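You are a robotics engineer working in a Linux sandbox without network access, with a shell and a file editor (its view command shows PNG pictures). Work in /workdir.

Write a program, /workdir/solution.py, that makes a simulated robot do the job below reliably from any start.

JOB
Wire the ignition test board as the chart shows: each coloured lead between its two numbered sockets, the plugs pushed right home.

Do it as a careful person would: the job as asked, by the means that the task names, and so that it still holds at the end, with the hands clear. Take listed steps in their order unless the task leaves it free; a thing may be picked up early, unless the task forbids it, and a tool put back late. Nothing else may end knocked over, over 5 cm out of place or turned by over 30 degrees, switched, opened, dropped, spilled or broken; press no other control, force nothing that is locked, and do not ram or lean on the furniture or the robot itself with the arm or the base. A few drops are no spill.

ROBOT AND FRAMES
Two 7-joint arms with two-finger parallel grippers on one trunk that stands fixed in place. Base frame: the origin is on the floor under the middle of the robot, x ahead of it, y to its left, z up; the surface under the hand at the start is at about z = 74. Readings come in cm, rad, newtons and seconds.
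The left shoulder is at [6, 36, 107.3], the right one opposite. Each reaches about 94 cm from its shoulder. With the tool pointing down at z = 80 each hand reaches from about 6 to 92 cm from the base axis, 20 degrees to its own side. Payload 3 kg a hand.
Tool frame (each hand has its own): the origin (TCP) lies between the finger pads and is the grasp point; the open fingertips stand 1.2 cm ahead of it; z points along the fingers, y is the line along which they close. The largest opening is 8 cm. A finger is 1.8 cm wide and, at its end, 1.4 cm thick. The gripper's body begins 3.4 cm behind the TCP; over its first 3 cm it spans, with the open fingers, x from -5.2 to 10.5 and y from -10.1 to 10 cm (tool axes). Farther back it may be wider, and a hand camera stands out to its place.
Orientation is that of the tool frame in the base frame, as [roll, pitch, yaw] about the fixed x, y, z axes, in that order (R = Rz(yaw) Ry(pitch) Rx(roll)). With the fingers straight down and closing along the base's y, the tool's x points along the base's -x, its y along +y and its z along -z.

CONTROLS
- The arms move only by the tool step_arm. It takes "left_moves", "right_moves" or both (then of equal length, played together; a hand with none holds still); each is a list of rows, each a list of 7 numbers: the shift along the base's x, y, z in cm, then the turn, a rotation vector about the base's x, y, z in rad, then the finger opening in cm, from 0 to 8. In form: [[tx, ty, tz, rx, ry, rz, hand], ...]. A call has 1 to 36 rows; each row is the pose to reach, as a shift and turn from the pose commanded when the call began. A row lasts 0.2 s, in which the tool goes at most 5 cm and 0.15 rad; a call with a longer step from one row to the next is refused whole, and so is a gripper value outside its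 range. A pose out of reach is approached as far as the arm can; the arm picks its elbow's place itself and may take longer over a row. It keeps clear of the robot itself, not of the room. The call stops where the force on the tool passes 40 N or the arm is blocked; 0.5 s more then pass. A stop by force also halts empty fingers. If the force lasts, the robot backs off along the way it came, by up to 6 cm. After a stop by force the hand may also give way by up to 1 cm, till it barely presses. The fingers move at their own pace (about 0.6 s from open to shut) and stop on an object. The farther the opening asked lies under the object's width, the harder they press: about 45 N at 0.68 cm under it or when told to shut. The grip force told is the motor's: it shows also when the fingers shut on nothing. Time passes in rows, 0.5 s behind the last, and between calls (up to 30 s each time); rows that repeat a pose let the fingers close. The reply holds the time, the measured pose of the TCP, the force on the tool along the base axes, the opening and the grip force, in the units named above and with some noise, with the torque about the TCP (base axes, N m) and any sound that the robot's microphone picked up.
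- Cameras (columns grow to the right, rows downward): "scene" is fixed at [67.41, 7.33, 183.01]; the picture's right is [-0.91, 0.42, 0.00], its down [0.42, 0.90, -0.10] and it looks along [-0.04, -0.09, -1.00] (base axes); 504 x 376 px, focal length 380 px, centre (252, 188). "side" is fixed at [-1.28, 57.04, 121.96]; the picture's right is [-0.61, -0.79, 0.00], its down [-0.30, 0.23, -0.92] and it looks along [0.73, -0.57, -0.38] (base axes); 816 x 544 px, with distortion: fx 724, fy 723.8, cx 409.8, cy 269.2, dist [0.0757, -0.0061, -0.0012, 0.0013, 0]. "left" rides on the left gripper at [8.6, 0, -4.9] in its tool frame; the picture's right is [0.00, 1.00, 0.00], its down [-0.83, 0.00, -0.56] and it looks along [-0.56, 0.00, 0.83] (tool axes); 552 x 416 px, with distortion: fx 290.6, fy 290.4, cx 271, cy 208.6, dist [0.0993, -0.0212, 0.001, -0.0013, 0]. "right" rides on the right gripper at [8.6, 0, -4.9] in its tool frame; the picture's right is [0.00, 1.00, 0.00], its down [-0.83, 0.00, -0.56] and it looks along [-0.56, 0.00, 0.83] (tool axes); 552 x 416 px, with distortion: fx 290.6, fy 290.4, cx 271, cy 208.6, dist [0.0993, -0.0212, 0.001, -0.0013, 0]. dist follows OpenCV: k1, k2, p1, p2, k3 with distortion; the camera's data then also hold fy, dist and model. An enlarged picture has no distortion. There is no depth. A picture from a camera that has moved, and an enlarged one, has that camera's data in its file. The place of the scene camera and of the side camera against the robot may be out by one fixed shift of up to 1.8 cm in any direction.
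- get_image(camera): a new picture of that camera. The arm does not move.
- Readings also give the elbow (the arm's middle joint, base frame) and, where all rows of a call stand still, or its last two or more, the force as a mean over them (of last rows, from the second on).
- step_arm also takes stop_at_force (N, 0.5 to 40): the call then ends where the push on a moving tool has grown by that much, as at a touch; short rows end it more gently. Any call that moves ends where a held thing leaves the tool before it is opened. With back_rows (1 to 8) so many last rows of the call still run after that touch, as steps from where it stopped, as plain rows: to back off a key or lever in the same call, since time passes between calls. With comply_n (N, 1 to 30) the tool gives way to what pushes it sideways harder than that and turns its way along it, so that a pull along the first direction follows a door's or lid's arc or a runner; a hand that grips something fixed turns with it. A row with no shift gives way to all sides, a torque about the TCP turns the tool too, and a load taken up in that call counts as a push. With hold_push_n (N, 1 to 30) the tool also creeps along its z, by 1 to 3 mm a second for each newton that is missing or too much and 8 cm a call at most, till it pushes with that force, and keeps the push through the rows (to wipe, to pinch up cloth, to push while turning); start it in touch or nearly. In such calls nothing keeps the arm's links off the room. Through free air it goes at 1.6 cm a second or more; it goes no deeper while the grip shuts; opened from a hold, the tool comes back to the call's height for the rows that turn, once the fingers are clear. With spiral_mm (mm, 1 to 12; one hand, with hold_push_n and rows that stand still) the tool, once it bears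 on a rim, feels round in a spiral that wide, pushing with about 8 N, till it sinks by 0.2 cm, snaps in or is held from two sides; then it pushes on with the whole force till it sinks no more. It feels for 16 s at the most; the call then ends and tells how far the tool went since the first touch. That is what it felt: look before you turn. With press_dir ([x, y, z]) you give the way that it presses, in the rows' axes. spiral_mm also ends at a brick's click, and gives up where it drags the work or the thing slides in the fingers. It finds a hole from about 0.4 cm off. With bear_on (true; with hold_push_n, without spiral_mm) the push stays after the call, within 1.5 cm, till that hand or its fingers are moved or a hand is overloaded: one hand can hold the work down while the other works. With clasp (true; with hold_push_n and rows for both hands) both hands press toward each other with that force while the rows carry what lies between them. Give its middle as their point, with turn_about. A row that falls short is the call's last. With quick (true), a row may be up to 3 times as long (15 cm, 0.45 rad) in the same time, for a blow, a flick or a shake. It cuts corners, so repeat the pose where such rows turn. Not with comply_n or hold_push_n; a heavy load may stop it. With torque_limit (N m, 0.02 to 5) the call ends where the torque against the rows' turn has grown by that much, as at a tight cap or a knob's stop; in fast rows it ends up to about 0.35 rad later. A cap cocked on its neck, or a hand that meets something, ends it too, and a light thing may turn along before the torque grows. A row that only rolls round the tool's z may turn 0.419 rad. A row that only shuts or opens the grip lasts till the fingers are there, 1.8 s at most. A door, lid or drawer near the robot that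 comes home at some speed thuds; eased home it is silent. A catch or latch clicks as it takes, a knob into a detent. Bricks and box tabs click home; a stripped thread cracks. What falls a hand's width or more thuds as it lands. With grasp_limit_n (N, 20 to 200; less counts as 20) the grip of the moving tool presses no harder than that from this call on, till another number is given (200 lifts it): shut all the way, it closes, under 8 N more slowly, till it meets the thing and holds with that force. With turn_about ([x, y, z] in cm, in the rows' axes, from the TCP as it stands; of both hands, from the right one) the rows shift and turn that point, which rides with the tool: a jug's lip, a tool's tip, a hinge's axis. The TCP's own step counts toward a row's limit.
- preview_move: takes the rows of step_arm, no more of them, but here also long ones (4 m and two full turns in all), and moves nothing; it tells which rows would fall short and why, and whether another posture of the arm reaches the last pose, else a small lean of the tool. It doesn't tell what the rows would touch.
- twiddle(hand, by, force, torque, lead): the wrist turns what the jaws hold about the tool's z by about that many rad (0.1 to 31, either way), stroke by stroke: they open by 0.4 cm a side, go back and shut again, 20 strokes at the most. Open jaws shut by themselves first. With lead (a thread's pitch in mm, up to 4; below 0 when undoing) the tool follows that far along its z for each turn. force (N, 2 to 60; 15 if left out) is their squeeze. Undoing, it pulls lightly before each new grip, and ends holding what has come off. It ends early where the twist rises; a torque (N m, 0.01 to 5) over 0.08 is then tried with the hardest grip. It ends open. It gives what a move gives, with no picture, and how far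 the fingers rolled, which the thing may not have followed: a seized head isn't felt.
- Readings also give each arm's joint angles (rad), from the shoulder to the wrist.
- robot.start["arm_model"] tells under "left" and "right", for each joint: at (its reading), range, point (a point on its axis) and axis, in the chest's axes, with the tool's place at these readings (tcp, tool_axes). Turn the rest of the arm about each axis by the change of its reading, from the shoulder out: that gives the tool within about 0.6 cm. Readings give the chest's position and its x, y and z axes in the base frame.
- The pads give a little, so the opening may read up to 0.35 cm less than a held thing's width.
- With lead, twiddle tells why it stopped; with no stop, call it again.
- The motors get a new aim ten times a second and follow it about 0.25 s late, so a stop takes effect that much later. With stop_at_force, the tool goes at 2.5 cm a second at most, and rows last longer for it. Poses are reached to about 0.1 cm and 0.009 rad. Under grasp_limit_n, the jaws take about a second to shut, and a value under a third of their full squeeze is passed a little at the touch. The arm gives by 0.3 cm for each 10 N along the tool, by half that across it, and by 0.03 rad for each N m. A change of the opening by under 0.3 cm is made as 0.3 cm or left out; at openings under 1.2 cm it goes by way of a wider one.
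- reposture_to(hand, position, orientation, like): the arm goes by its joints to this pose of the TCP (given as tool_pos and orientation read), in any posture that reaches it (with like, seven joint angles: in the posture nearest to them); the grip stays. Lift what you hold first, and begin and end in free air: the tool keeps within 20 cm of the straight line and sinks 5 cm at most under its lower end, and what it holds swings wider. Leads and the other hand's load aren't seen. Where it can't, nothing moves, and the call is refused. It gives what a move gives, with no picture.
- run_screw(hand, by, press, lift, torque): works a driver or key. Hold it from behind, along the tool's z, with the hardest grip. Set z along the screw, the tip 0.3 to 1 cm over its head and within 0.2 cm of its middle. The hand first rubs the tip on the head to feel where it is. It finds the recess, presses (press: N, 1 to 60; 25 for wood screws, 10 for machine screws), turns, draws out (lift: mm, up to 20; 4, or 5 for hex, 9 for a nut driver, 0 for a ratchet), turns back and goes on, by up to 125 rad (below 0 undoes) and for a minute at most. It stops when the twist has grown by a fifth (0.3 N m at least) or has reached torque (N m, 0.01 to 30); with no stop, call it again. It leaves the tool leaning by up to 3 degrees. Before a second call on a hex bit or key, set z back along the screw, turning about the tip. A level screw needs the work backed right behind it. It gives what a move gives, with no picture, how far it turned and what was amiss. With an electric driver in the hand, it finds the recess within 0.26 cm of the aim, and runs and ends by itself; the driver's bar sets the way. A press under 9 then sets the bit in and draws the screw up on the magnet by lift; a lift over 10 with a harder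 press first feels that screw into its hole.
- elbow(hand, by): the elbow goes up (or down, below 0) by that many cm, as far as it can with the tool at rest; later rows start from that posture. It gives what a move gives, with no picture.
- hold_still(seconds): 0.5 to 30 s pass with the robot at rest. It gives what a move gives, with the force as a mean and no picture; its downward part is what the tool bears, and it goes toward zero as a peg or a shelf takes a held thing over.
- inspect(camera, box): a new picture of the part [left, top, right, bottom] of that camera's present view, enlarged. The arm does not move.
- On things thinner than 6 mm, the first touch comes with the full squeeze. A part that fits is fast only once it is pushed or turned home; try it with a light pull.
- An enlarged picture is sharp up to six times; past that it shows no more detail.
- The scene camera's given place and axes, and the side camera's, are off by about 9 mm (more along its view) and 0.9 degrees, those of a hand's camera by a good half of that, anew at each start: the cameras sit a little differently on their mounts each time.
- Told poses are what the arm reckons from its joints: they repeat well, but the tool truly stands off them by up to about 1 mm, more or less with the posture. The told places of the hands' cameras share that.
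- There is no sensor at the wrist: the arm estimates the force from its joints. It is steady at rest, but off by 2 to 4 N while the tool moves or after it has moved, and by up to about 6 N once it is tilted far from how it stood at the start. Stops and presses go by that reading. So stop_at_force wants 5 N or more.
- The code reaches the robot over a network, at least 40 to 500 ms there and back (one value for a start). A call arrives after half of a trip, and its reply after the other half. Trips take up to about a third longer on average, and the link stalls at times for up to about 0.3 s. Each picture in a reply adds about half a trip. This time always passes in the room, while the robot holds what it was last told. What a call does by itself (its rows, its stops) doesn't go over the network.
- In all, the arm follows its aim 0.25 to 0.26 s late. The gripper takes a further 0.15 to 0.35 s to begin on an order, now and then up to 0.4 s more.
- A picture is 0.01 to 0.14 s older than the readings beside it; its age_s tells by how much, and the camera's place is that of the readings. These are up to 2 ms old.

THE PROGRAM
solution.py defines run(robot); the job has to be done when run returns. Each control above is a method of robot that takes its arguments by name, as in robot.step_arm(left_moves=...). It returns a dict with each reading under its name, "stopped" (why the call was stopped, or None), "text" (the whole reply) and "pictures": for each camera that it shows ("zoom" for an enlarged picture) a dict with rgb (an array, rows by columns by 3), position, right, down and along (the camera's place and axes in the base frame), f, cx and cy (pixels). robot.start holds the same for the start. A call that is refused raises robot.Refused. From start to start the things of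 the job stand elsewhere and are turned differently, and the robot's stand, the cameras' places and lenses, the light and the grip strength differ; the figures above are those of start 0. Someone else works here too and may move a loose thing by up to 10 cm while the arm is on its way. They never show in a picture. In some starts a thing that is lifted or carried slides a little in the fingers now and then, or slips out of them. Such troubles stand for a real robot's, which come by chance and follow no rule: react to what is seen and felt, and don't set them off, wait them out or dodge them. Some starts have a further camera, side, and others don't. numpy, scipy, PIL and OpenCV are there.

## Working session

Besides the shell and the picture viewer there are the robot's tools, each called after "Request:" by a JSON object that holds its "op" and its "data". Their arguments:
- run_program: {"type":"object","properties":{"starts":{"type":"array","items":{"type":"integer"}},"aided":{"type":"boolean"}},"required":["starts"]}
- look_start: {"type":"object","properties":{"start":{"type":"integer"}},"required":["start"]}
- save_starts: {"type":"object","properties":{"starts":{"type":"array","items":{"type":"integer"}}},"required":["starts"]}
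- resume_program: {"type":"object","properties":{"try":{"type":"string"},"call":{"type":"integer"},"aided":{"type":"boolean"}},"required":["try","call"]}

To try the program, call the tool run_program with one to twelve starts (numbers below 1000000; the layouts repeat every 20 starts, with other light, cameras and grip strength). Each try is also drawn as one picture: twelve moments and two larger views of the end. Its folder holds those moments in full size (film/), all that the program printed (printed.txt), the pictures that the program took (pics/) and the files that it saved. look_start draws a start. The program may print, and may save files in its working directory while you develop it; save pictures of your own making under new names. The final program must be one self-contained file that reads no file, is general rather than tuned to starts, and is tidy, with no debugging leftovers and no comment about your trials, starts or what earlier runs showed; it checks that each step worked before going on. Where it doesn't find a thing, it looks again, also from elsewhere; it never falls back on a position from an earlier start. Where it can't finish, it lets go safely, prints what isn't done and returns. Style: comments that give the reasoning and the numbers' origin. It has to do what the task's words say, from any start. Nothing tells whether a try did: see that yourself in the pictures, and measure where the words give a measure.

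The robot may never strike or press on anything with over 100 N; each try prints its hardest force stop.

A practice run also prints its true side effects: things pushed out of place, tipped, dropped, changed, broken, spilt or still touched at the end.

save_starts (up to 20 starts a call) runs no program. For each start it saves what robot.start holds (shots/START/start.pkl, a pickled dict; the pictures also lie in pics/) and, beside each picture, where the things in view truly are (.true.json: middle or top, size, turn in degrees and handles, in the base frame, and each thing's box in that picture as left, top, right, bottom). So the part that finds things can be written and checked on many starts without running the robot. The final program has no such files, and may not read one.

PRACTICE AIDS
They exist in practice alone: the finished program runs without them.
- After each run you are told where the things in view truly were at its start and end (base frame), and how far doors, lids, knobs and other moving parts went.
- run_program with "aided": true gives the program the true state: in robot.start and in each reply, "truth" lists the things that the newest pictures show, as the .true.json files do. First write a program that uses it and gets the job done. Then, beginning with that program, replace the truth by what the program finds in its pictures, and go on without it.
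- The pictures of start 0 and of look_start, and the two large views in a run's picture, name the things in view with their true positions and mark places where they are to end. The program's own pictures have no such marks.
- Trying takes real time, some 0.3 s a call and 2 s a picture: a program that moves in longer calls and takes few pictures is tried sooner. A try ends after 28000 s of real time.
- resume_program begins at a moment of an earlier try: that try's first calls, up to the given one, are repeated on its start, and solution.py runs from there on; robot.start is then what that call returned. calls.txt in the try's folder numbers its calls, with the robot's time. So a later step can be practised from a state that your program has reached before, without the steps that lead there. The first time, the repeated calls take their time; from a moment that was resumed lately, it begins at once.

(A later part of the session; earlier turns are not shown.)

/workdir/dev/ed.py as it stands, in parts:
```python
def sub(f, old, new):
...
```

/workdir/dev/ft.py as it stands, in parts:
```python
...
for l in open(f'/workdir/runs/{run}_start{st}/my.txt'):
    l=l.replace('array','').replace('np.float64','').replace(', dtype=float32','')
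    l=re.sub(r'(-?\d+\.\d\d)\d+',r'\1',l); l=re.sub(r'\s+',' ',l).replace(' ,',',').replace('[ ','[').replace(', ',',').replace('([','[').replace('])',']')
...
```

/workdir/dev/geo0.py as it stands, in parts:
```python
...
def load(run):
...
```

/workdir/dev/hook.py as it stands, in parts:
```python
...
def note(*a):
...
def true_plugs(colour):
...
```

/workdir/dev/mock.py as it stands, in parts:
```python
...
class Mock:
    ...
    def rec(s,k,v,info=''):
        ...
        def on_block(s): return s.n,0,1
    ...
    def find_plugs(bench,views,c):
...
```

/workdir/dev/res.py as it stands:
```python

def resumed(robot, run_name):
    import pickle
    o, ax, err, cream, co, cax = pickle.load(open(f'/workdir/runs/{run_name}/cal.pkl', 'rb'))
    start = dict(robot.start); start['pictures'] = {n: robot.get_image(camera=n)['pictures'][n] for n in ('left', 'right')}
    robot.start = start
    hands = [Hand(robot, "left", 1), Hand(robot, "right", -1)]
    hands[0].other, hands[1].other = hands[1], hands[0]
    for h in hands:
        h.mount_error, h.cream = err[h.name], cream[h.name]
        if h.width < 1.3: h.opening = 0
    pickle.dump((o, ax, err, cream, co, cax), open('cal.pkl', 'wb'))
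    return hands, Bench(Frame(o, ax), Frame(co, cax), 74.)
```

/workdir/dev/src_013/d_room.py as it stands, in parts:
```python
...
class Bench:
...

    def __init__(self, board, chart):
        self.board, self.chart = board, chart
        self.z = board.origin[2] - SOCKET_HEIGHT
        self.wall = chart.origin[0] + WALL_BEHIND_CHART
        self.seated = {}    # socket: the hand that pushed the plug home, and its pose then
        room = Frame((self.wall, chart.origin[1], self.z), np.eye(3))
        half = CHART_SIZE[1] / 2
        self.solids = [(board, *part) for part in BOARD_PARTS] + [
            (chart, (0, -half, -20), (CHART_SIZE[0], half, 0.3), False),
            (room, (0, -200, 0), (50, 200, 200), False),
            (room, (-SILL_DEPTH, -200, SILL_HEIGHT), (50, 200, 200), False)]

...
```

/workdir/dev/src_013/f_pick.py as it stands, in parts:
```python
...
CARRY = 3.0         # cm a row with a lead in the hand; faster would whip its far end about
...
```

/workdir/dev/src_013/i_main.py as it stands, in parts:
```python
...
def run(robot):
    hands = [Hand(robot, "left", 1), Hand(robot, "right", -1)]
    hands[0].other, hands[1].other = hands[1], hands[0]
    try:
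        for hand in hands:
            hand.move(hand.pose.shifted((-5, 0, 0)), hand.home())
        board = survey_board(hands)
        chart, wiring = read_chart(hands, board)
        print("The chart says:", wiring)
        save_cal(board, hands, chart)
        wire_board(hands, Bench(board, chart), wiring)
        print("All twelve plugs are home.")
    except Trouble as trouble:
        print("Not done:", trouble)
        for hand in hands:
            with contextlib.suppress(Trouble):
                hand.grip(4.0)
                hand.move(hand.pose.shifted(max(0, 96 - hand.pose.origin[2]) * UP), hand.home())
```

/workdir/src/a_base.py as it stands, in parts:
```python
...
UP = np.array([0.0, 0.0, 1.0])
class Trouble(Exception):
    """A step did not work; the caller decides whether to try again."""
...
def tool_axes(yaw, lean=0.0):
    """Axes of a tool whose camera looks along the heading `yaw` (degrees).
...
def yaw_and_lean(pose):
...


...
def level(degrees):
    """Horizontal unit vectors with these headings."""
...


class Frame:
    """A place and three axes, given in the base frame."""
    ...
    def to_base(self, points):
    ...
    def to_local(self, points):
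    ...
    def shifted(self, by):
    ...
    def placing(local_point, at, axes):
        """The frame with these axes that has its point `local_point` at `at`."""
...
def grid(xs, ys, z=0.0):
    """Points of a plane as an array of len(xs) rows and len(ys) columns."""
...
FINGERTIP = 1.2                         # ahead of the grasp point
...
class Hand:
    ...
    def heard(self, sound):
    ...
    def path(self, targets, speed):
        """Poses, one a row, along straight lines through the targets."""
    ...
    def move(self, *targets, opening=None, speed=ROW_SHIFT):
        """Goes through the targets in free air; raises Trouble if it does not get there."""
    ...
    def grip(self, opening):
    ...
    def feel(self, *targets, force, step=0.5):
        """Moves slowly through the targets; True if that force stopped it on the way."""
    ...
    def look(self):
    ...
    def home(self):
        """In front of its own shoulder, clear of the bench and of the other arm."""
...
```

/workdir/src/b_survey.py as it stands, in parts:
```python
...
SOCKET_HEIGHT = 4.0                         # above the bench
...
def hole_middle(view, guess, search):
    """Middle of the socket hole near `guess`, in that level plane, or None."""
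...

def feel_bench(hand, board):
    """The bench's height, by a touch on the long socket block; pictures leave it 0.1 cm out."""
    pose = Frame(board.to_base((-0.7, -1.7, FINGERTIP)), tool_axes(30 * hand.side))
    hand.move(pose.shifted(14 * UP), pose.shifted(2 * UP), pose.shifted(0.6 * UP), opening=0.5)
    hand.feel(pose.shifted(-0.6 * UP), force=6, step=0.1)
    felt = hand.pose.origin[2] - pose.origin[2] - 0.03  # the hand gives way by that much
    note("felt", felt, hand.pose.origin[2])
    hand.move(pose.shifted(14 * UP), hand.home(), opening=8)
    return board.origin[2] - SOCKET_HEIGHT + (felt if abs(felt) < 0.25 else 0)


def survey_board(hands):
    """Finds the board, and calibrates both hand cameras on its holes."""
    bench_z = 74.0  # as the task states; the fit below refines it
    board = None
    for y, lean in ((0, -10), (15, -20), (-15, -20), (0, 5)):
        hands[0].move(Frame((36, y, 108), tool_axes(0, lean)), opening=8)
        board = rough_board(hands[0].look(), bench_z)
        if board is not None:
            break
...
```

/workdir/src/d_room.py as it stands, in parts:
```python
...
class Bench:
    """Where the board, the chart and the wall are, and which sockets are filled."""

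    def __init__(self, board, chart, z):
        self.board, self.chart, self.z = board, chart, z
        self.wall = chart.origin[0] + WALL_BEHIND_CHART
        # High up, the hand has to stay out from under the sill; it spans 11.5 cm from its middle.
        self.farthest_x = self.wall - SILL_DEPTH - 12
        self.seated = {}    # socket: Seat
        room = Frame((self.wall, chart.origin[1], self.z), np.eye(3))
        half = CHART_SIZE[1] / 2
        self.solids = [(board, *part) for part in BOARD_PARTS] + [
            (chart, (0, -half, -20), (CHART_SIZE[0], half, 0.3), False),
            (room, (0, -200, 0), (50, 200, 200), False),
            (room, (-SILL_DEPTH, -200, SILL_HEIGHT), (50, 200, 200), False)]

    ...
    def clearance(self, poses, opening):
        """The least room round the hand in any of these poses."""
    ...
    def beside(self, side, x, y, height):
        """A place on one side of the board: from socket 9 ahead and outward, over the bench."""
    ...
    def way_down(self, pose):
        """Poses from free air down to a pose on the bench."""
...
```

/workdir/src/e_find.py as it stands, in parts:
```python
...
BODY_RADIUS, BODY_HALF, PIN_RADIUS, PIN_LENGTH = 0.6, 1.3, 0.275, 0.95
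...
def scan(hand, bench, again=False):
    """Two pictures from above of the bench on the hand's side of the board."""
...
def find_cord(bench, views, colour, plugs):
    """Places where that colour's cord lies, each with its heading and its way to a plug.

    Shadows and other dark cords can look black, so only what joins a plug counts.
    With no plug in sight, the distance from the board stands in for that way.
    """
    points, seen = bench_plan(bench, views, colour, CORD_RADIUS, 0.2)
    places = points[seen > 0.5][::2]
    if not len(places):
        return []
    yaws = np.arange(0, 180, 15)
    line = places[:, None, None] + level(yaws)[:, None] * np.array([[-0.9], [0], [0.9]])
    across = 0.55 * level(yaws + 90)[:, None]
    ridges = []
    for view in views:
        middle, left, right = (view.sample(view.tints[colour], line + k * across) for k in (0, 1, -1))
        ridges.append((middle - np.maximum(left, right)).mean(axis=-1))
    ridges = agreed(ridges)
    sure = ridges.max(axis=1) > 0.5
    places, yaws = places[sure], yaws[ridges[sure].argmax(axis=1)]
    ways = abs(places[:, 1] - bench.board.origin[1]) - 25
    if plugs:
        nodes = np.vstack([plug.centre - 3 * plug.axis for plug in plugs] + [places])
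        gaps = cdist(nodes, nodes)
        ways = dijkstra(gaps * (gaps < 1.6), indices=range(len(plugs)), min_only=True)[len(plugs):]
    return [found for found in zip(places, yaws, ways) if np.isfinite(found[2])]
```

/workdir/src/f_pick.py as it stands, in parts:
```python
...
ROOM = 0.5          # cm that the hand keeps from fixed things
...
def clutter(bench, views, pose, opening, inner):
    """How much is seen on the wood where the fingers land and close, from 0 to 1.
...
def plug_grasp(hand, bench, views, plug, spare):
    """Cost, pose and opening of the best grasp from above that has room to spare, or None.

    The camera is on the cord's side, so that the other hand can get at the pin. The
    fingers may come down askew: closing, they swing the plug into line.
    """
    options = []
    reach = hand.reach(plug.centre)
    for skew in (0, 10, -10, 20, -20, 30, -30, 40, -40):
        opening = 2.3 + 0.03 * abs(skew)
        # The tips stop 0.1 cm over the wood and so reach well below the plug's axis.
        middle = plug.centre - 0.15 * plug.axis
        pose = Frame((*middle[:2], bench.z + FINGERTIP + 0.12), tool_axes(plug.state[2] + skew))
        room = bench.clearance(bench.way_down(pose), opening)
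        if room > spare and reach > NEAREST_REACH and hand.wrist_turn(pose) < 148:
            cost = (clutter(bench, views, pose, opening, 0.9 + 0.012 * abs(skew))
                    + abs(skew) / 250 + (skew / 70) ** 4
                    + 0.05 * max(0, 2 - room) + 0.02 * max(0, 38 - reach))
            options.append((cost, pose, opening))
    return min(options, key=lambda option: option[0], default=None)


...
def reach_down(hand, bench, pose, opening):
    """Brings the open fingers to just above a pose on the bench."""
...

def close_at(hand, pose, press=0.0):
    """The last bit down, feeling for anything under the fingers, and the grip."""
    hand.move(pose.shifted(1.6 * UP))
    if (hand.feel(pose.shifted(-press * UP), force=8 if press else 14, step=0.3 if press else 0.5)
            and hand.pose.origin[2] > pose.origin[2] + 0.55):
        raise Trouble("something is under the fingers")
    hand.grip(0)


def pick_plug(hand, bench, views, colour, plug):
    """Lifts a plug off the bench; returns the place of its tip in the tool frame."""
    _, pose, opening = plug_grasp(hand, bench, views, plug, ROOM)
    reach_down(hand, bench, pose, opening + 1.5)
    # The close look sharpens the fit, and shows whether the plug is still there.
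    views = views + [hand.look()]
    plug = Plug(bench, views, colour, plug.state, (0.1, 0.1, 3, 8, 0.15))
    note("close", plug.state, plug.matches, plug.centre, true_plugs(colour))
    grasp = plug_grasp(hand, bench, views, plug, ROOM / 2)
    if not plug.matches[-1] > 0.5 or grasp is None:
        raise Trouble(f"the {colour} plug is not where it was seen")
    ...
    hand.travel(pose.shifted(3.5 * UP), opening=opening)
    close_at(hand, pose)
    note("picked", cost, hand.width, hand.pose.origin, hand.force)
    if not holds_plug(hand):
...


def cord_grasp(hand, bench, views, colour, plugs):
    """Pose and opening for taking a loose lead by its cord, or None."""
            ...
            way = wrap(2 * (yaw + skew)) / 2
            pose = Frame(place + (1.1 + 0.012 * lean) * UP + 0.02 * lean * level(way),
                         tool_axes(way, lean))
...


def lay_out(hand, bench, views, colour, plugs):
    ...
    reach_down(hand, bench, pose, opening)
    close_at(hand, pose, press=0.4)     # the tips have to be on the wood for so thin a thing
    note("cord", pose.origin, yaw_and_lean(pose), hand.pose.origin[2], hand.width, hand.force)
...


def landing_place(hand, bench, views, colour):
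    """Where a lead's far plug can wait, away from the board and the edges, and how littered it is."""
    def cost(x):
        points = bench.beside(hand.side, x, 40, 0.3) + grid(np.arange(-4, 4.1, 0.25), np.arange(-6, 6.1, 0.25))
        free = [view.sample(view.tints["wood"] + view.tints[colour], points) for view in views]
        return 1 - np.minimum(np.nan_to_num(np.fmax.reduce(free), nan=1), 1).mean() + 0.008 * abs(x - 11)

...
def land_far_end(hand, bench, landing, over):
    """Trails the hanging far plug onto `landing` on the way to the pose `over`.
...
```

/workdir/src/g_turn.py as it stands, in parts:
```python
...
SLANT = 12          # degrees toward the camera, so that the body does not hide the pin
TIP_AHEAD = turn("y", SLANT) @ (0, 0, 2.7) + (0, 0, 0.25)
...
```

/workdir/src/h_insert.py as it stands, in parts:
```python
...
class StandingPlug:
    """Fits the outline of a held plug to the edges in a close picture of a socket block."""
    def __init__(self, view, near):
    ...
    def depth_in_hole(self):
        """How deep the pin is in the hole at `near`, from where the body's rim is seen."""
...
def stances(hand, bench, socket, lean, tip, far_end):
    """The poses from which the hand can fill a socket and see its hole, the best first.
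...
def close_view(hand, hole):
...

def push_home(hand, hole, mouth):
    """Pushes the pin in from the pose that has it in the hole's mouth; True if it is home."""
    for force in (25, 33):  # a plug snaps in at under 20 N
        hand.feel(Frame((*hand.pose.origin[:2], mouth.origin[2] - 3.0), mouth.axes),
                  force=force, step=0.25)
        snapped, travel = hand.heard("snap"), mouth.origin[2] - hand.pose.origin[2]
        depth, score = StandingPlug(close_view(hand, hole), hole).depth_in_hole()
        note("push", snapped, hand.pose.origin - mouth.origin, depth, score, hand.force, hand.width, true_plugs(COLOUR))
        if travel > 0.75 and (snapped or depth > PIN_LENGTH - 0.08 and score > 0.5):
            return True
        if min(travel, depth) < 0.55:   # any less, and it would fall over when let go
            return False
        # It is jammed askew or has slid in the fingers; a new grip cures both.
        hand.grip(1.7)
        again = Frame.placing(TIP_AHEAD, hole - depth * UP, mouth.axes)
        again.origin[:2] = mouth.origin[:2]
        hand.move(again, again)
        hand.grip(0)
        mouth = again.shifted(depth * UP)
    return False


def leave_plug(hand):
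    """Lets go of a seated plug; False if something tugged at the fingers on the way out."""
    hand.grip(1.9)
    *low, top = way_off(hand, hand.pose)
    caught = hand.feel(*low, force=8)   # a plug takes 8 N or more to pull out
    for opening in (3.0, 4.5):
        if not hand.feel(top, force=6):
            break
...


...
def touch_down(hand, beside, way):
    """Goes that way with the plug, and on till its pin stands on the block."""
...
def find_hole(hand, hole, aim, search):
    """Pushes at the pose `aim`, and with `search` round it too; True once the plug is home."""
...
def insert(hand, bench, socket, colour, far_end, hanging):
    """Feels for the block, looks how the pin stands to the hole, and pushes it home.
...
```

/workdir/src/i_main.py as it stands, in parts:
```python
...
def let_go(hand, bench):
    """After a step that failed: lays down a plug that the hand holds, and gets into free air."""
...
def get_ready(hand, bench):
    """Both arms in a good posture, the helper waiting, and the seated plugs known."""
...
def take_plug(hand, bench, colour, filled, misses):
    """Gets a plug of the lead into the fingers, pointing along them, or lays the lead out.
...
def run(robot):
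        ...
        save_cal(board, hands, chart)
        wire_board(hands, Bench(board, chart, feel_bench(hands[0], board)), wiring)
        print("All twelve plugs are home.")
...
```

View /tmp/m.png

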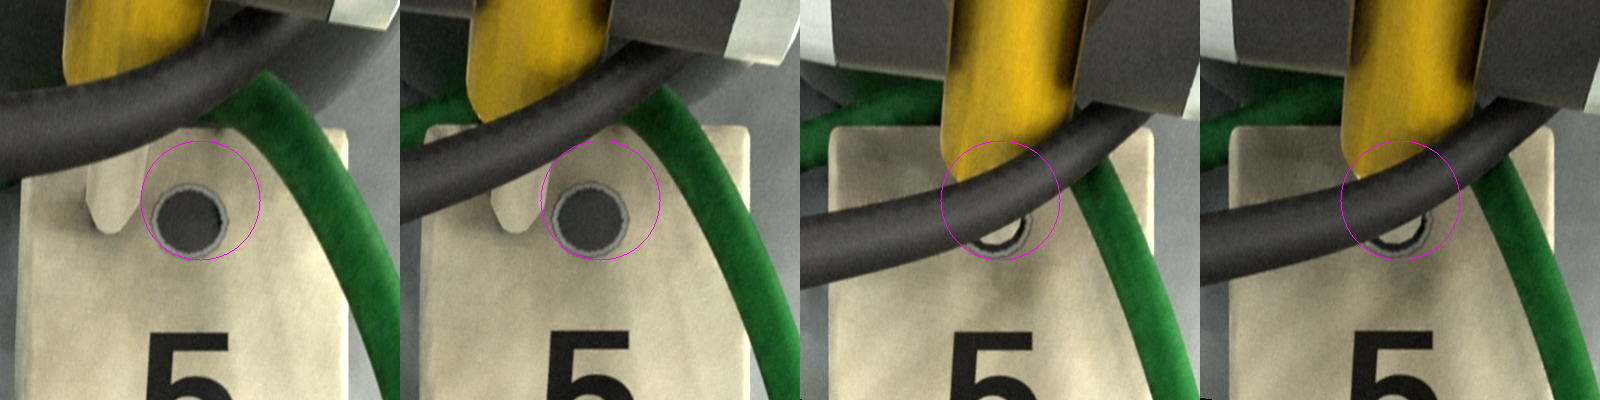

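```bash
cd /workdir && for f in runs/016_*/my.txt runs/020_*/my.txt; do echo $f | cut -c6-18; grep -A1 -E "\] cord \[" $f | sed 's/array//g; s/np.float64//g; s/  */ /g' | cut -c1-175; done; grep -h "\] board" runs/01*/my.txt runs/020*/my.txt | awk '{print $7}' | tr -d ']' | tr '\n' ' '; grep -h "\] board" runs/020*/my.txt | cut -c1-80
```

```text
016_start1008
016_start1010
016_start1014
[231 454s] cord [46.484 40.83 75.209] ((-59.999999999999986), (0.0)) 75.23 0.2 [-0.2 -1.7 0.9]
[240 473s] plugs white [(([ 49.17, 31.24, 304.5 , 1.5 , 0. ]), ([0.94, 0.99])), (([ 31.68, 22.31, 246. , 13.5 , 0. ]), ([0.98, nan]))] [0.79, 0.97, 0.96, 0.77, 0.73, 0.74] []
016_start1016
[215 424s] cord [62.642 36.608 75.271] ((20.0), (0.0)) 75.23 0.23 [-1.2 0.2 1.1]
[219 436s] unwind left [0.784, -0.26, -1.087, 2.665, -0.389, 0.635, 0.024]
016_start1018
[426 1013s] cord [ 69.434 -49.218 75.346] ((-50.0), (0.0)) 75.22 0.23 [0. 0. 0.6]
[435 1036s] plugs black [(([ 52.54, -30.89, 100.5 , 1.5 , 0. ]), ([0.92, 0.91])), (([ 47.44, -40.59, 108.75, 1.5 , 0. ]), ([0.89, 0.91]))] [0.9, 0.91, 0.91, 0.9, 0.53] []
016_start1019
[211 473s] cord [62.517 20.948 75.297] ((20.0), (0.0)) 75.23 0.21 [-2.2 0.2 2.6]
[220 495s] plugs white [] [0.65, 0.53, 0.56, 0.54, 0.65, 0.53, 0.55, 0.55] []
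020_start1012
[204 435s] cord [51.574 30.9 75.15 ] ((-75.0), (0.0)) 75.21 0.26 [-0.4 -2.8 0.2]
[209 450s] elbow left 6.87 3.28 [0.377, -0.286, -0.363, 2.827, -0.175, 0.593, 0.178]
--
[517 1090s] cord [ 51.974 -48.1 75.15 ] ((-89.99999999999999), (0.0)) 75.36 0.26 [-0.8 0.2 3.8]
[526 1111s] plugs black [(([ 35.32, -43.51, 114.75, 0. , 0. ]), ([0.94, 0.96])), (([ 48.72, -35.1 , 64.5 , 1.5 , 0. ]), ([ nan, 0.95]))] [0.95, 0.77, 0.95, 0.77, 0.77] []
020_start1015
[206 438s] cord [60.205 20.419 75.23 ] ((35.000000000000014), (0.0)) 75.25 0.21 [0.7 1.6 0.3]
[215 458s] plugs white [(([ 39.1 , 25.38, 215.25, -3. , 0.06]), ([0.99, 0.99])), (([ 67.54, 9.39, 308.25, 1.5 , 0. ]), ([ nan, 0.88]))] [0.99, 0.74, 0.99, 0.74, 0.62, 0.62, 0.
--
[470 1014s] cord [ 60.405 -46.581 75.23 ] ((-34.99999999999999), (0.0)) 75.24 0.25 [ 0.9 -0.6 -0.7]
[477 1034s] elbow right -5.403 -5.403 [0.454, -0.288, -0.62, 2.752, -0.976, 0.82, -0.963]
020_start1017
[382 834s] cord [ 50.195 -47.555 75.24 ] ((-89.99999999999999), (0.0)) 75.4 0.25 [-1.5 -1.2 5.3]
[387 850s] elbow right -5.294 -5.294 [0.438, -0.211, -0.864, 2.686, -0.283, 0.613, -0.183]
020_start1028
020_start1038
[378 750s] cord [ 69.751 -48.682 75.19 ] ((-50.0), (0.0)) 75.25 0.2 [ 1.5 1.7 -1.9]
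[387 771s] plugs black [(([ 48.69, -41.07, 99.75, 1.5 , 0.03]), ([0.96, 0.98])), (([ 52.6 , -30.96, 101.25, 0. , 0. ]), ([0.95, 0.97]))] [0.96, 0.97, 0.96, 0.97, 0.95] []
020_start1039
[221 423s] cord [62.531 20.873 75.2 ] ((20.0), (0.0)) 75.21 0.14 [-1. 1.2 -1.2]
[230 442s] plugs white [(([64.2 , 11.73, 20.25, 0. , 0. ]), ([ nan, 0.99]))] [0.8, 0.8, 0.55, 0.54, 0.58, 0.56, 0.54, 0.56] []
--
[244 463s] cord [55.531 11.873 75.2 ] ((0.0), (0.0)) 75.19 0.2 [-1.3 0.9 -1. ]
[253 481s] plugs white [(([ 54.28, 26.81, 342.75, -3. , 0. ]), ([0.99, 0.99])), (([ 38.17, 7.59, 226.5 , 4.5 , 0. ]), ([0.93, nan]))] [0.99, 0.76, 0.76, 0.99, 0.62, 0.66] []
-0.211  3.722 0.022 -0.544 78.029 77.968 -0.113 78.074 0.458 -1.327 77.962 4.9 3.636 77.97 0.451 -1.02 78.014 4.22 77.998 -1.597 -0.596 0.364 0.162 0.186 4.948 1.886 0.336  78.014 78.011 3.883 0.264 -1.374 -1.097 1.777 0.253 0.764 -1.121 77.981 78.06 78.03 -0.129 1.027 -1.954 77.997 0.892 78.041 0.376 78.045 -1.201 77.969 [26 46s] board [32.139 -9.93  77.978] 0.892 [52, 52] 0.445 [array([-0.294,  0.19
[26 44s] board [ 35.488 -14.724  78.041] 1.578 [53, 50] 0.311 [array([ 0.257,  0
[26 48s] board [33.708 -7.312 77.992] 0.376 [52, 51] 0.344 [array([ 0.325,  0.04
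[26 40s] board [ 32.294 -13.86   78.045] -1.794 [52, 52] 0.669 [array([0.229, 0.
[26 43s] board [44.844 -8.933 77.983] -1.201 [53, 48] 0.4 [array([ 0.094, -0.429
[26 41s] board [ 37.46  -13.827  77.969] -2.213 [48, 48] 0.422 [array([-0.094,  
```

```bash
cd /workdir && cat > /tmp/t.py <<'E'
import re,glob,pickle,numpy as np
for f in sorted(glob.glob('/workdir/runs/016_*/my.txt')+glob.glob('/workdir/runs/020_*/my.txt')):
    o=pickle.load(open(f.replace('my.txt','cal.pkl'),'rb'))[0]; L=open(f).read().split('\n'); out=[]
    land=None; hang=False; sock=None; seen=False
    for l in L:
        w=l.split()
        if len(w)<3: continue
        if w[2]=='landing': land=float(w[3]); c=float(w[4])
        if w[2]=='meet': hang=float(re.findall(r'[\d.]+',l.split('[')[2])[2])>110; l0=(land,c); seen=False
        if w[2]=='yaws': sock=w[3]; yw=re.search(r', (-?\d+)\)',l); yw=yw and yw[1]
        if w[2]=='plugs' and hang and not seen:
            seen=True; m=re.search(r'array\(\[(.*?)\]',l)
            if m:
                p=np.array(m[1].split(','),float); out.append(f'{w[3][:3]}{sock}/{yw}:L{l0[0]:.0f}({l0[1]:.2f})->{p[0]-o[0]:.0f},{abs(p[1]-o[1]):.0f}')
            else: out.append(f'{w[3][:3]}{sock}:none')
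    print(f[14:27],' '.join(out))
E
python3 /tmp/t.py
```

```text
016_start1008 blu2/30:L11(0.03)->13,37 red1/10:L11(0.00)->10,37 whi6/20:L11(0.00)->12,44 gre12/-170:L11(0.00)->5,36
016_start1010 blu2/30:L11(0.03)->11,36 red1/10:L11(0.00)->13,36 whi6/30:L11(0.00)->9,38 gre12/-20:L14(0.02)->10,36 yel5/-10:L11(0.00)->11,35 bla11/0:L11(0.00)->9,32
016_start1014 blu2/30:L11(0.07)->13,36 red1/10:L9(0.02)->11,35 whi6/30:L11(0.00)->9,37 gre12/-20:L11(0.00)->17,42 yel5/-10:L11(0.00)->11,35 bla11/-10:L11(0.00)->9,34
016_start1016 red1/30:L6(0.09)->7,36 blu2/50:L11(0.02)->10,36 whi6/30:L11(0.01)->11,40 gre12/-20:L11(0.00)->16,41 yel5/-10:L11(0.00)->11,35 bla11/-10:L11(0.00)->10,34
016_start1018 blu2/30:L10(0.07)->12,38 red1/10:L8(0.03)->8,37 whi6/30:L11(0.01)->10,38 yel5/-10:L10(0.06)->10,35 bla11/-40:L11(0.01)->9,32
016_start1019 blu2/30:L10(0.04)->13,36 red1/10:L11(0.00)->11,37 whi6/30:L11(0.00)->7,36 gre12/-30:L11(0.00)->8,36 yel5/-10:L11(0.00)->11,36 bla11/-10:L11(0.00)->22,33
020_start1012 blu2/30:L14(0.05)->13,36 red1/10:L11(0.00)->10,38 whi6/30:L11(0.01)->9,36 gre12/-170:L13(0.02)->7,35 yel5/-10:L11(0.00)->11,35 bla11/-170:L11(0.01)->5,26
020_start1015 red1/30:L11(0.00)->10,38 blu2/30:L11(0.00)->11,36 whi6/30:L11(0.01)->8,35 gre12/-180:L14(0.02)->8,34 yel5/-10:L11(0.00)->11,35 bla11/-170:L11(0.00)->5,30
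020_start1017 blu2/30:L11(0.04)->11,36 red1/10:L11(0.00)->10,37 whi6/30:L11(0.00)->14,46 gre12/-160:L11(0.00)->6,36 bla11/-10:L11(0.01)->8,28 yel5/-10:L11(0.00)->11,36
020_start1028 blu2/30:L11(0.02)->12,40 red1/10:L11(0.00)->11,37 whi6/30:L11(0.00)->15,46 gre12/-170:L11(0.00)->5,34 yel5/-10:L11(0.00)->11,35 bla11/-170:L11(0.00)->2,26
020_start1038 blu2/30:L10(0.06)->12,37 whi6/30:L11(0.00)->9,36 red1/10:L11(0.00)->13,36 gre12/-20:L11(0.00)->9,35 bla11/-10:L11(0.00)->7,29 yel5/-10:L11(0.00)->11,36
020_start1039 blu2/30:L10(0.04)->9,35 red1/10:L11(0.00)->12,35 whi6/30:L11(0.00)->7,36 gre12/-180:L11(0.00)->6,35 bla11/-10:L11(0.00)->9,32 yel5/None:L11(0.00)->10,35 yel5/-10:L11(0.00)->11,32
```

```bash
cd /workdir && cp -r src /tmp/src_020 && cp -r src dev/src_020 && cat dev/ed.py && cat > /tmp/e.py <<'E'
import sys; sys.path.insert(0,'dev')
from ed import *
import re
s=open('src/b_survey.py').read()
a=s.index('def feel_bench'); b=s.index('def survey_board'); open('src/b_survey.py','w').write(s[:a]+s[b:])
sub('d_room','''    def __init__(self, board, chart, z):
        self.board, self.chart, self.z = board, chart, z
''','''    def __init__(self, board, chart):
        self.board, self.chart, self.z = board, chart, board.origin[2] - SOCKET_HEIGHT
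''')
sub('i_main','Bench(board, chart, feel_bench(hands[0], board))','Bench(board, chart)')
sub('f_pick','''        # The tips stop 0.1 cm over the wood and so reach well below the plug's axis.
        middle = plug.centre - 0.15 * plug.axis
        pose = Frame((*middle[:2], bench.z + FINGERTIP + 0.12), tool_axes(plug.state[2] + skew))
''','''        # The tips stop 0.25 cm over the wood, whose height is sure to 0.15 cm, and so still
        # reach well below the plug's axis.
        middle = plug.centre - 0.15 * plug.axis
        pose = Frame((*middle[:2], bench.z + FINGERTIP + 0.25), tool_axes(plug.state[2] + skew))
''')
s=open('src/f_pick.py').read()
a=s.index('def close_at'); b=s.index('def pick_plug')
s=s[:a]+'''def gets_down(hand, pose):
    """The last bit down; False if the fingers land on something as thick as a plug."""
    hand.move(pose.shifted(1.6 * UP))
    hand.feel(pose, force=10, step=0.3)
    return hand.pose.origin[2] < pose.origin[2] + 0.45


def make_room(hand, bench, views, pose):
    """Shoves aside what lies under a finger: comes down farther along, slides in and opens."""
    along = level(yaw_and_lean(pose)[0])
    starts = [pose.shifted(shift * along) for shift in (3, -3, 4.5, -4.5)]
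    for start in sorted(starts, key=lambda start: clutter(bench, views, start, hand.opening, 0.9)):
        hand.move(Frame((*hand.pose.origin[:2], pose.origin[2] + 2), pose.axes))
        if bench.clearance([start], hand.opening) > ROOM and gets_down(hand, start):
            hand.feel(pose, force=10, step=0.3)
            # What is shoved needs a plug's width of room itself.
            hand.grip(max(wide for wide in (0, 1.5, 3) if not wide or bench.clearance(
                [hand.pose], hand.opening + wide + 4 * BODY_RADIUS) > 0) + hand.opening)
            return


def close_at(hand, bench, views, pose, on_wood=False):
    """Brings the fingers down to the pose, or on till they touch the wood, and shuts them."""
    if not gets_down(hand, pose):
        make_room(hand, bench, views, pose)
        raise Trouble("something was under the fingers")
    if on_wood:
        hand.feel(pose.shifted(-0.6 * UP), force=6, step=0.1)
    hand.grip(0)
    if hand.reading["stopped"]:     # they caught on the wood, and that halts them
        hand.move(hand.pose.shifted(0.1 * UP))
        hand.grip(0)


'''+s[b:]
open('src/f_pick.py','w').write(s)
sub('f_pick','    close_at(hand, pose)\n','    close_at(hand, bench, views, pose)\n')
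sub('f_pick','close_at(hand, pose, press=0.4)     # the tips have to be on the wood for so thin a thing','close_at(hand, bench, views, pose, on_wood=True)    # a cord is too thin for anything less')
sub('f_pick','place + (1.1 + 0.012 * lean) * UP','place + (1.25 + 0.012 * lean) * UP')
sub('f_pick','''    def cost(x):
        points = bench.beside(hand.side, x, 40, 0.3) + grid(np.arange(-4, 4.1, 0.25), np.arange(-6, 6.1, 0.25))
''','''    # After it has landed, the plug is dragged up to 13 cm toward the board's front.
    track = grid(np.arange(-4, 4.1, 0.25), np.arange(-13, 4.1, 0.25)) @ np.array(
        [(1, 0, 0), (0.2, hand.side, 0), UP])

    def cost(x):
        points = bench.beside(hand.side, x, 42, 0.3) + track
''')
sub('e_find','''        ways = dijkstra(gaps * (gaps < 1.6), indices=range(len(plugs)), min_only=True)[len(plugs):]
''','''        for bridge in (1.6, 5.0):   # the longer one is for a cord that rises off the wood
            ways = dijkstra(gaps * (gaps < bridge), indices=range(len(plugs)),
                            min_only=True)[len(plugs):]
            if np.any(np.isfinite(ways) & (ways > 5)):
                break
''')
s=open('src/h_insert.py').read()
a=s.index('def push_home'); b=s.index('def leave_plug')
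s=s[:a]+'''def push_home(hand, hole, mouth):
    """Pushes the pin in from the pose that has it in the hole's mouth; True if it is home."""
    tip, (yaw, lean) = mouth.to_local(hole), yaw_and_lean(mouth)
    rocks = [7, -7] if lean <= SLANT + 1 else [-7, 7]
    axes, regripped = mouth.axes, False
    while True:
        # A plug snaps in at under 21 N.
        hand.feel(Frame(hand.pose.origin - 2.5 * UP, axes), force=33 if regripped else 25, step=0.25)
        snapped, travel = hand.heard("snap"), (hole - hand.pose.to_base(tip))[2]
        depth, score = StandingPlug(close_view(hand, hole), hole).depth_in_hole()
        note("push", snapped, travel, hand.pose.origin - mouth.origin, depth, score, hand.force, hand.width, true_plugs(COLOUR))
        if travel > 0.75 and (snapped or depth > PIN_LENGTH - 0.08 and score > 0.5):
            return True
        if min(travel, depth) > 0.65 and not regripped:     # deep enough to stand by itself
            # It is askew or has slid in the fingers; a new grip cures both.
            hand.grip(1.7)
            again = Frame.placing(TIP_AHEAD, hole - depth * UP, axes)
            again.origin[:2] = hand.pose.origin[:2]
            hand.move(again, again)
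            hand.grip(0)
            tip, regripped = again.to_local(hole - depth * UP), True
        elif travel > 0.3 and rocks:    # a pin that is 5 degrees askew jams half way
            axes = tool_axes(yaw, lean + rocks.pop(0))
            hand.feel(Frame.placing(hand.pose.to_local(hole), hole, axes), force=20)
        else:
            return False


'''+s[b:]
open('src/h_insert.py','w').write(s)
E
python3 /tmp/e.py; sed -i 's/Bench(Frame(o, ax), Frame(co, cax), 74.)/Bench(Frame(o, ax), Frame(co, cax))/' dev/res.py; grep -n "Bench(" dev/*.py
```

```text
def sub(f, old, new):
    s=open(f).read(); assert s.count(old)==1, (f, old[:60], s.count(old)); open(f,'w').write(s.replace(old,new))
def between(f, a, b, new):
    s=open(f).read(); i=s.index(a); j=s.index(b,i) if b else len(s); open(f,'w').write(s[:i]+new+s[j:])
dev/blk.py:19:    o,ax,err,cream,co,cax=pickle.load(open(d+'/cal.pkl','rb')); R=records(name); bench=m.Bench(m.Frame(o,ax),m.Frame(co,cax))
dev/blk2.py:5:    o,ax,err,cream,co,cax=pickle.load(open(d+'/cal.pkl','rb')); R=records(name); bench=m.Bench(m.Frame(o,ax),m.Frame(co,cax))
dev/chk.py:12:    o,ax,err,cream,co,cax=cal; bench=m.Bench(m.Frame(o,ax),m.Frame(co,cax),74.); R=None
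dev/fg.py:11:    o,ax,err,cream,co,cax=cal; bench=m.Bench(m.Frame(o,ax),m.Frame(co,cax),74.); R=records(name); col=None
dev/mock.py:44:    board=m.Frame((bx,by,78),m.turn('z',yaw)); bench=m.Bench(board,m.chart_frame(bx+21.6,by+1,0,74),74.); 
dev/res.py:13:    return hands, Bench(Frame(o, ax), Frame(co, cax))
dev/t10.py:9:    v=view_at(m,run,recs,ns[-5],err); ch=m.find_chart(v,board); bench=m.Bench(board,ch)
dev/x2.py:13:    bench = Bench(board, chart)Traceback (most recent call last):
  File "/tmp/e.py", line 6, in <module>
    sub('d_room','''    def __init__(self, board, chart, z):
    ~~~^^^^^^^^^^^^^^^^^^^^^^^^^^^^^^^^^^^^^^^^^^^^^^^^^^^^^
            self.board, self.chart, self.z = board, chart, z
            ^^^^^^^^^^^^^^^^^^^^^^^^^^^^^^^^^^^^^^^^^^^^^^^^
    ''','''    def __init__(self, board, chart):
    ^^^^^^^^^^^^^^^^^^^^^^^^^^^^^^^^^^^^^^^^^^^^
            self.board, self.chart, self.z = board, chart, board.origin[2] - SOCKET_HEIGHT
            ^^^^^^^^^^^^^^^^^^^^^^^^^^^^^^^^^^^^^^^^^^^^^^^^^^^^^^^^^^^^^^^^^^^^^^^^^^^^^^
    ''')
    ^^^^
  File "/workdir/dev/ed.py", line 2, in sub
    s=open(f).read(); assert s.count(old)==1, (f, old[:60], s.count(old)); open(f,'w').write(s.replace(old,new))
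      ~~~~^^^
FileNotFoundError: [Errno 2] No such file or directory: 'd_room'
```

```bash
cd /workdir && cp /tmp/src_020/*.py src/ && sed -i "s/^sub('\([a-z_]*\)',/sub('src\/\1.py',/" /tmp/e.py && python3 /tmp/e.py && python3 - <<'E'
import sys; sys.path.insert(0,'dev')
from ed import *
f='src/f_pick.py'
sub(f,'def gets_down(hand, pose):','def gets_down(hand, bench, pose):')
sub(f,'return hand.pose.origin[2] < pose.origin[2] + 0.45','return hand.pose.origin[2] < bench.z + FINGERTIP + BODY_RADIUS')
sub(f,'land on something as thick as a plug','land on something thicker than a cord')
sub(f,'and gets_down(hand, start)','and gets_down(hand, bench, start)')
sub(f,'if not gets_down(hand, pose)','if not gets_down(hand, bench, pose)')
sub(f,'force=6, step=0.1)','force=8, step=0.1)')
E
sed -i 's/,74\.)/)/' dev/chk.py dev/fg.py dev/mock.py
cat > dev/x8.py <<'E'

def which(robot):
    import glob, pickle
    for d in sorted(glob.glob('/workdir/runs/020_*') + glob.glob('/workdir/runs/016_*')):
        r = pickle.load(open(d + '/rec.pkl', 'rb'))[3]
        if np.allclose(r['pictures']['scene']['position'], robot.start['pictures']['scene']['position']) and r['left_tool_pos'] == robot.start['left_tool_pos']:
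            return d.split('/')[-1]

def rocking(hands, bench, errors, socket):
    global COLOUR; COLOUR = 'red'
    hand = hands[0]; get_ready(hand, bench)
    far, _ = take_plug(hand, bench, 'red', [], 0)
    hole, lean, tip = bench.hole(socket), SLANT, TIP_AHEAD
    yaw, beside = stances(hand, bench, socket, lean, tip, far)[0]
    aside = (beside.to_base(tip) - hole) * (1, 1, 0)
    land_far_end(hand, bench, far, beside.shifted(13 * UP))
    for e in errors:
        for k in range(2):
            beside = Frame.placing(tip, hole + aside, tool_axes(yaw, lean + e * k))
            touch_down(hand, beside, [])
            touching, view = hand.pose, close_view(hand, hole); expected = touching.to_base(tip)
            place, tilt, score = StandingPlug(view, np.array([*expected[:2], hole[2]])).on_block()
            seen = hole_middle(view, hole, 0.5); note('tip', e * k, lean, tilt, score, expected[2] - hole[2])
            hand.move(touching.shifted(0.45 * UP)); tip = touching.to_local(place)
            if not k: lean += tilt
        ok = find_hole(hand, seen, Frame(touching.origin + seen - place, beside.axes), False)
        note('RESULT', e, ok)
        if ok: hand.feel(hand.pose.shifted(2 * UP), force=28, step=0.25)

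def laying(hands, bench):
    global COLOUR; COLOUR = 'white'
    hand = hands[0]; robot = hand.robot
    get_ready(hand, bench)
    helper = hand.other; helper.move(helper.home())
    views = scan(hand, bench); plugs = find_plugs(bench, views, 'white')[:2]
    grasp = cord_grasp(hand, bench, views, 'white', plugs); pose, opening = grasp
    reach_down(hand, bench, pose, opening); close_at(hand, bench, views, pose, on_wood=True)
    note("cord", pose.origin, yaw_and_lean(pose), hand.pose.origin[2], hand.width, hand.force); hand.look()
    high, *arc = (Frame(bench.beside(hand.side, 10, y, height), tool_axes(0))
                  for y, height in ((28, 27), (28, 23), (34, 18), (40, 10), (44, 1.8)))
    hand.travel(*bench.way_down(pose)[-2::-1], speed=CARRY); hand.look()
    hand.travel(high, *[high] * 4, speed=CARRY); hand.look()
    hand.move(*arc[:-1], speed=1.5); hand.look()
    hand.move(arc[-1], speed=1.5); hand.look()
    hand.grip(3.0); hand.look()
    hand.move(hand.pose.shifted(3 * UP)); hand.look()
    hand.move(hand.pose.shifted(13 * UP)); hand.look()
    find_plugs(bench, scan(hand, bench), 'white')

def crowding(hands, bench, gap, turn_by):
    global COLOUR; COLOUR = 'red'
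    hand = hands[0]; get_ready(hand, bench)
    views = scan(hand, bench); a, b = sorted(find_plugs(bench, views, 'red')[:2], key=lambda p: -p.centre[0])
    pick_plug(hand, bench, views, 'red', a)
    yaw = b.state[2]
    pose = Frame((*(b.centre + gap * level(yaw + 90))[:2], bench.z + 2.6), tool_axes(yaw + turn_by))
    hand.travel(pose.shifted(3 * UP), pose); hand.grip(1.6); hand.move(pose.shifted(14 * UP))
    for k in range(3):
        views = scan(hand, bench); plugs = find_plugs(bench, views, 'red')[:2]
        try:
            pick_plug(hand, bench, views, 'red', plugs[0]); hand.look(); return
        except Trouble as t:
            note('TROUBLE', t, hand.pose.origin, hand.width); hand.look(); let_go(hand, bench)

def run(robot):
    name = which(robot); note(name)
    hands, bench = resumed(robot, name)
    for hand in hands: hand.move(hand.pose.shifted((-5, 0, 0)), hand.home())
    s = int(name.split('start')[1])
    if s == 1028: rocking(hands, bench, (6, -6, 9, -4), 8)
    if s == 1017: rocking(hands, bench, (-9, 4.5, -6, 12), 8)
    if s in (1039, 1019): laying(hands, bench)
    if s == 1038: crowding(hands, bench, 2.6, 0)
    if s == 1015: crowding(hands, bench, 2.4, 25)
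E
sh dev/build.sh dev/res.py dev/x8.py
```

```text
(no output)
```

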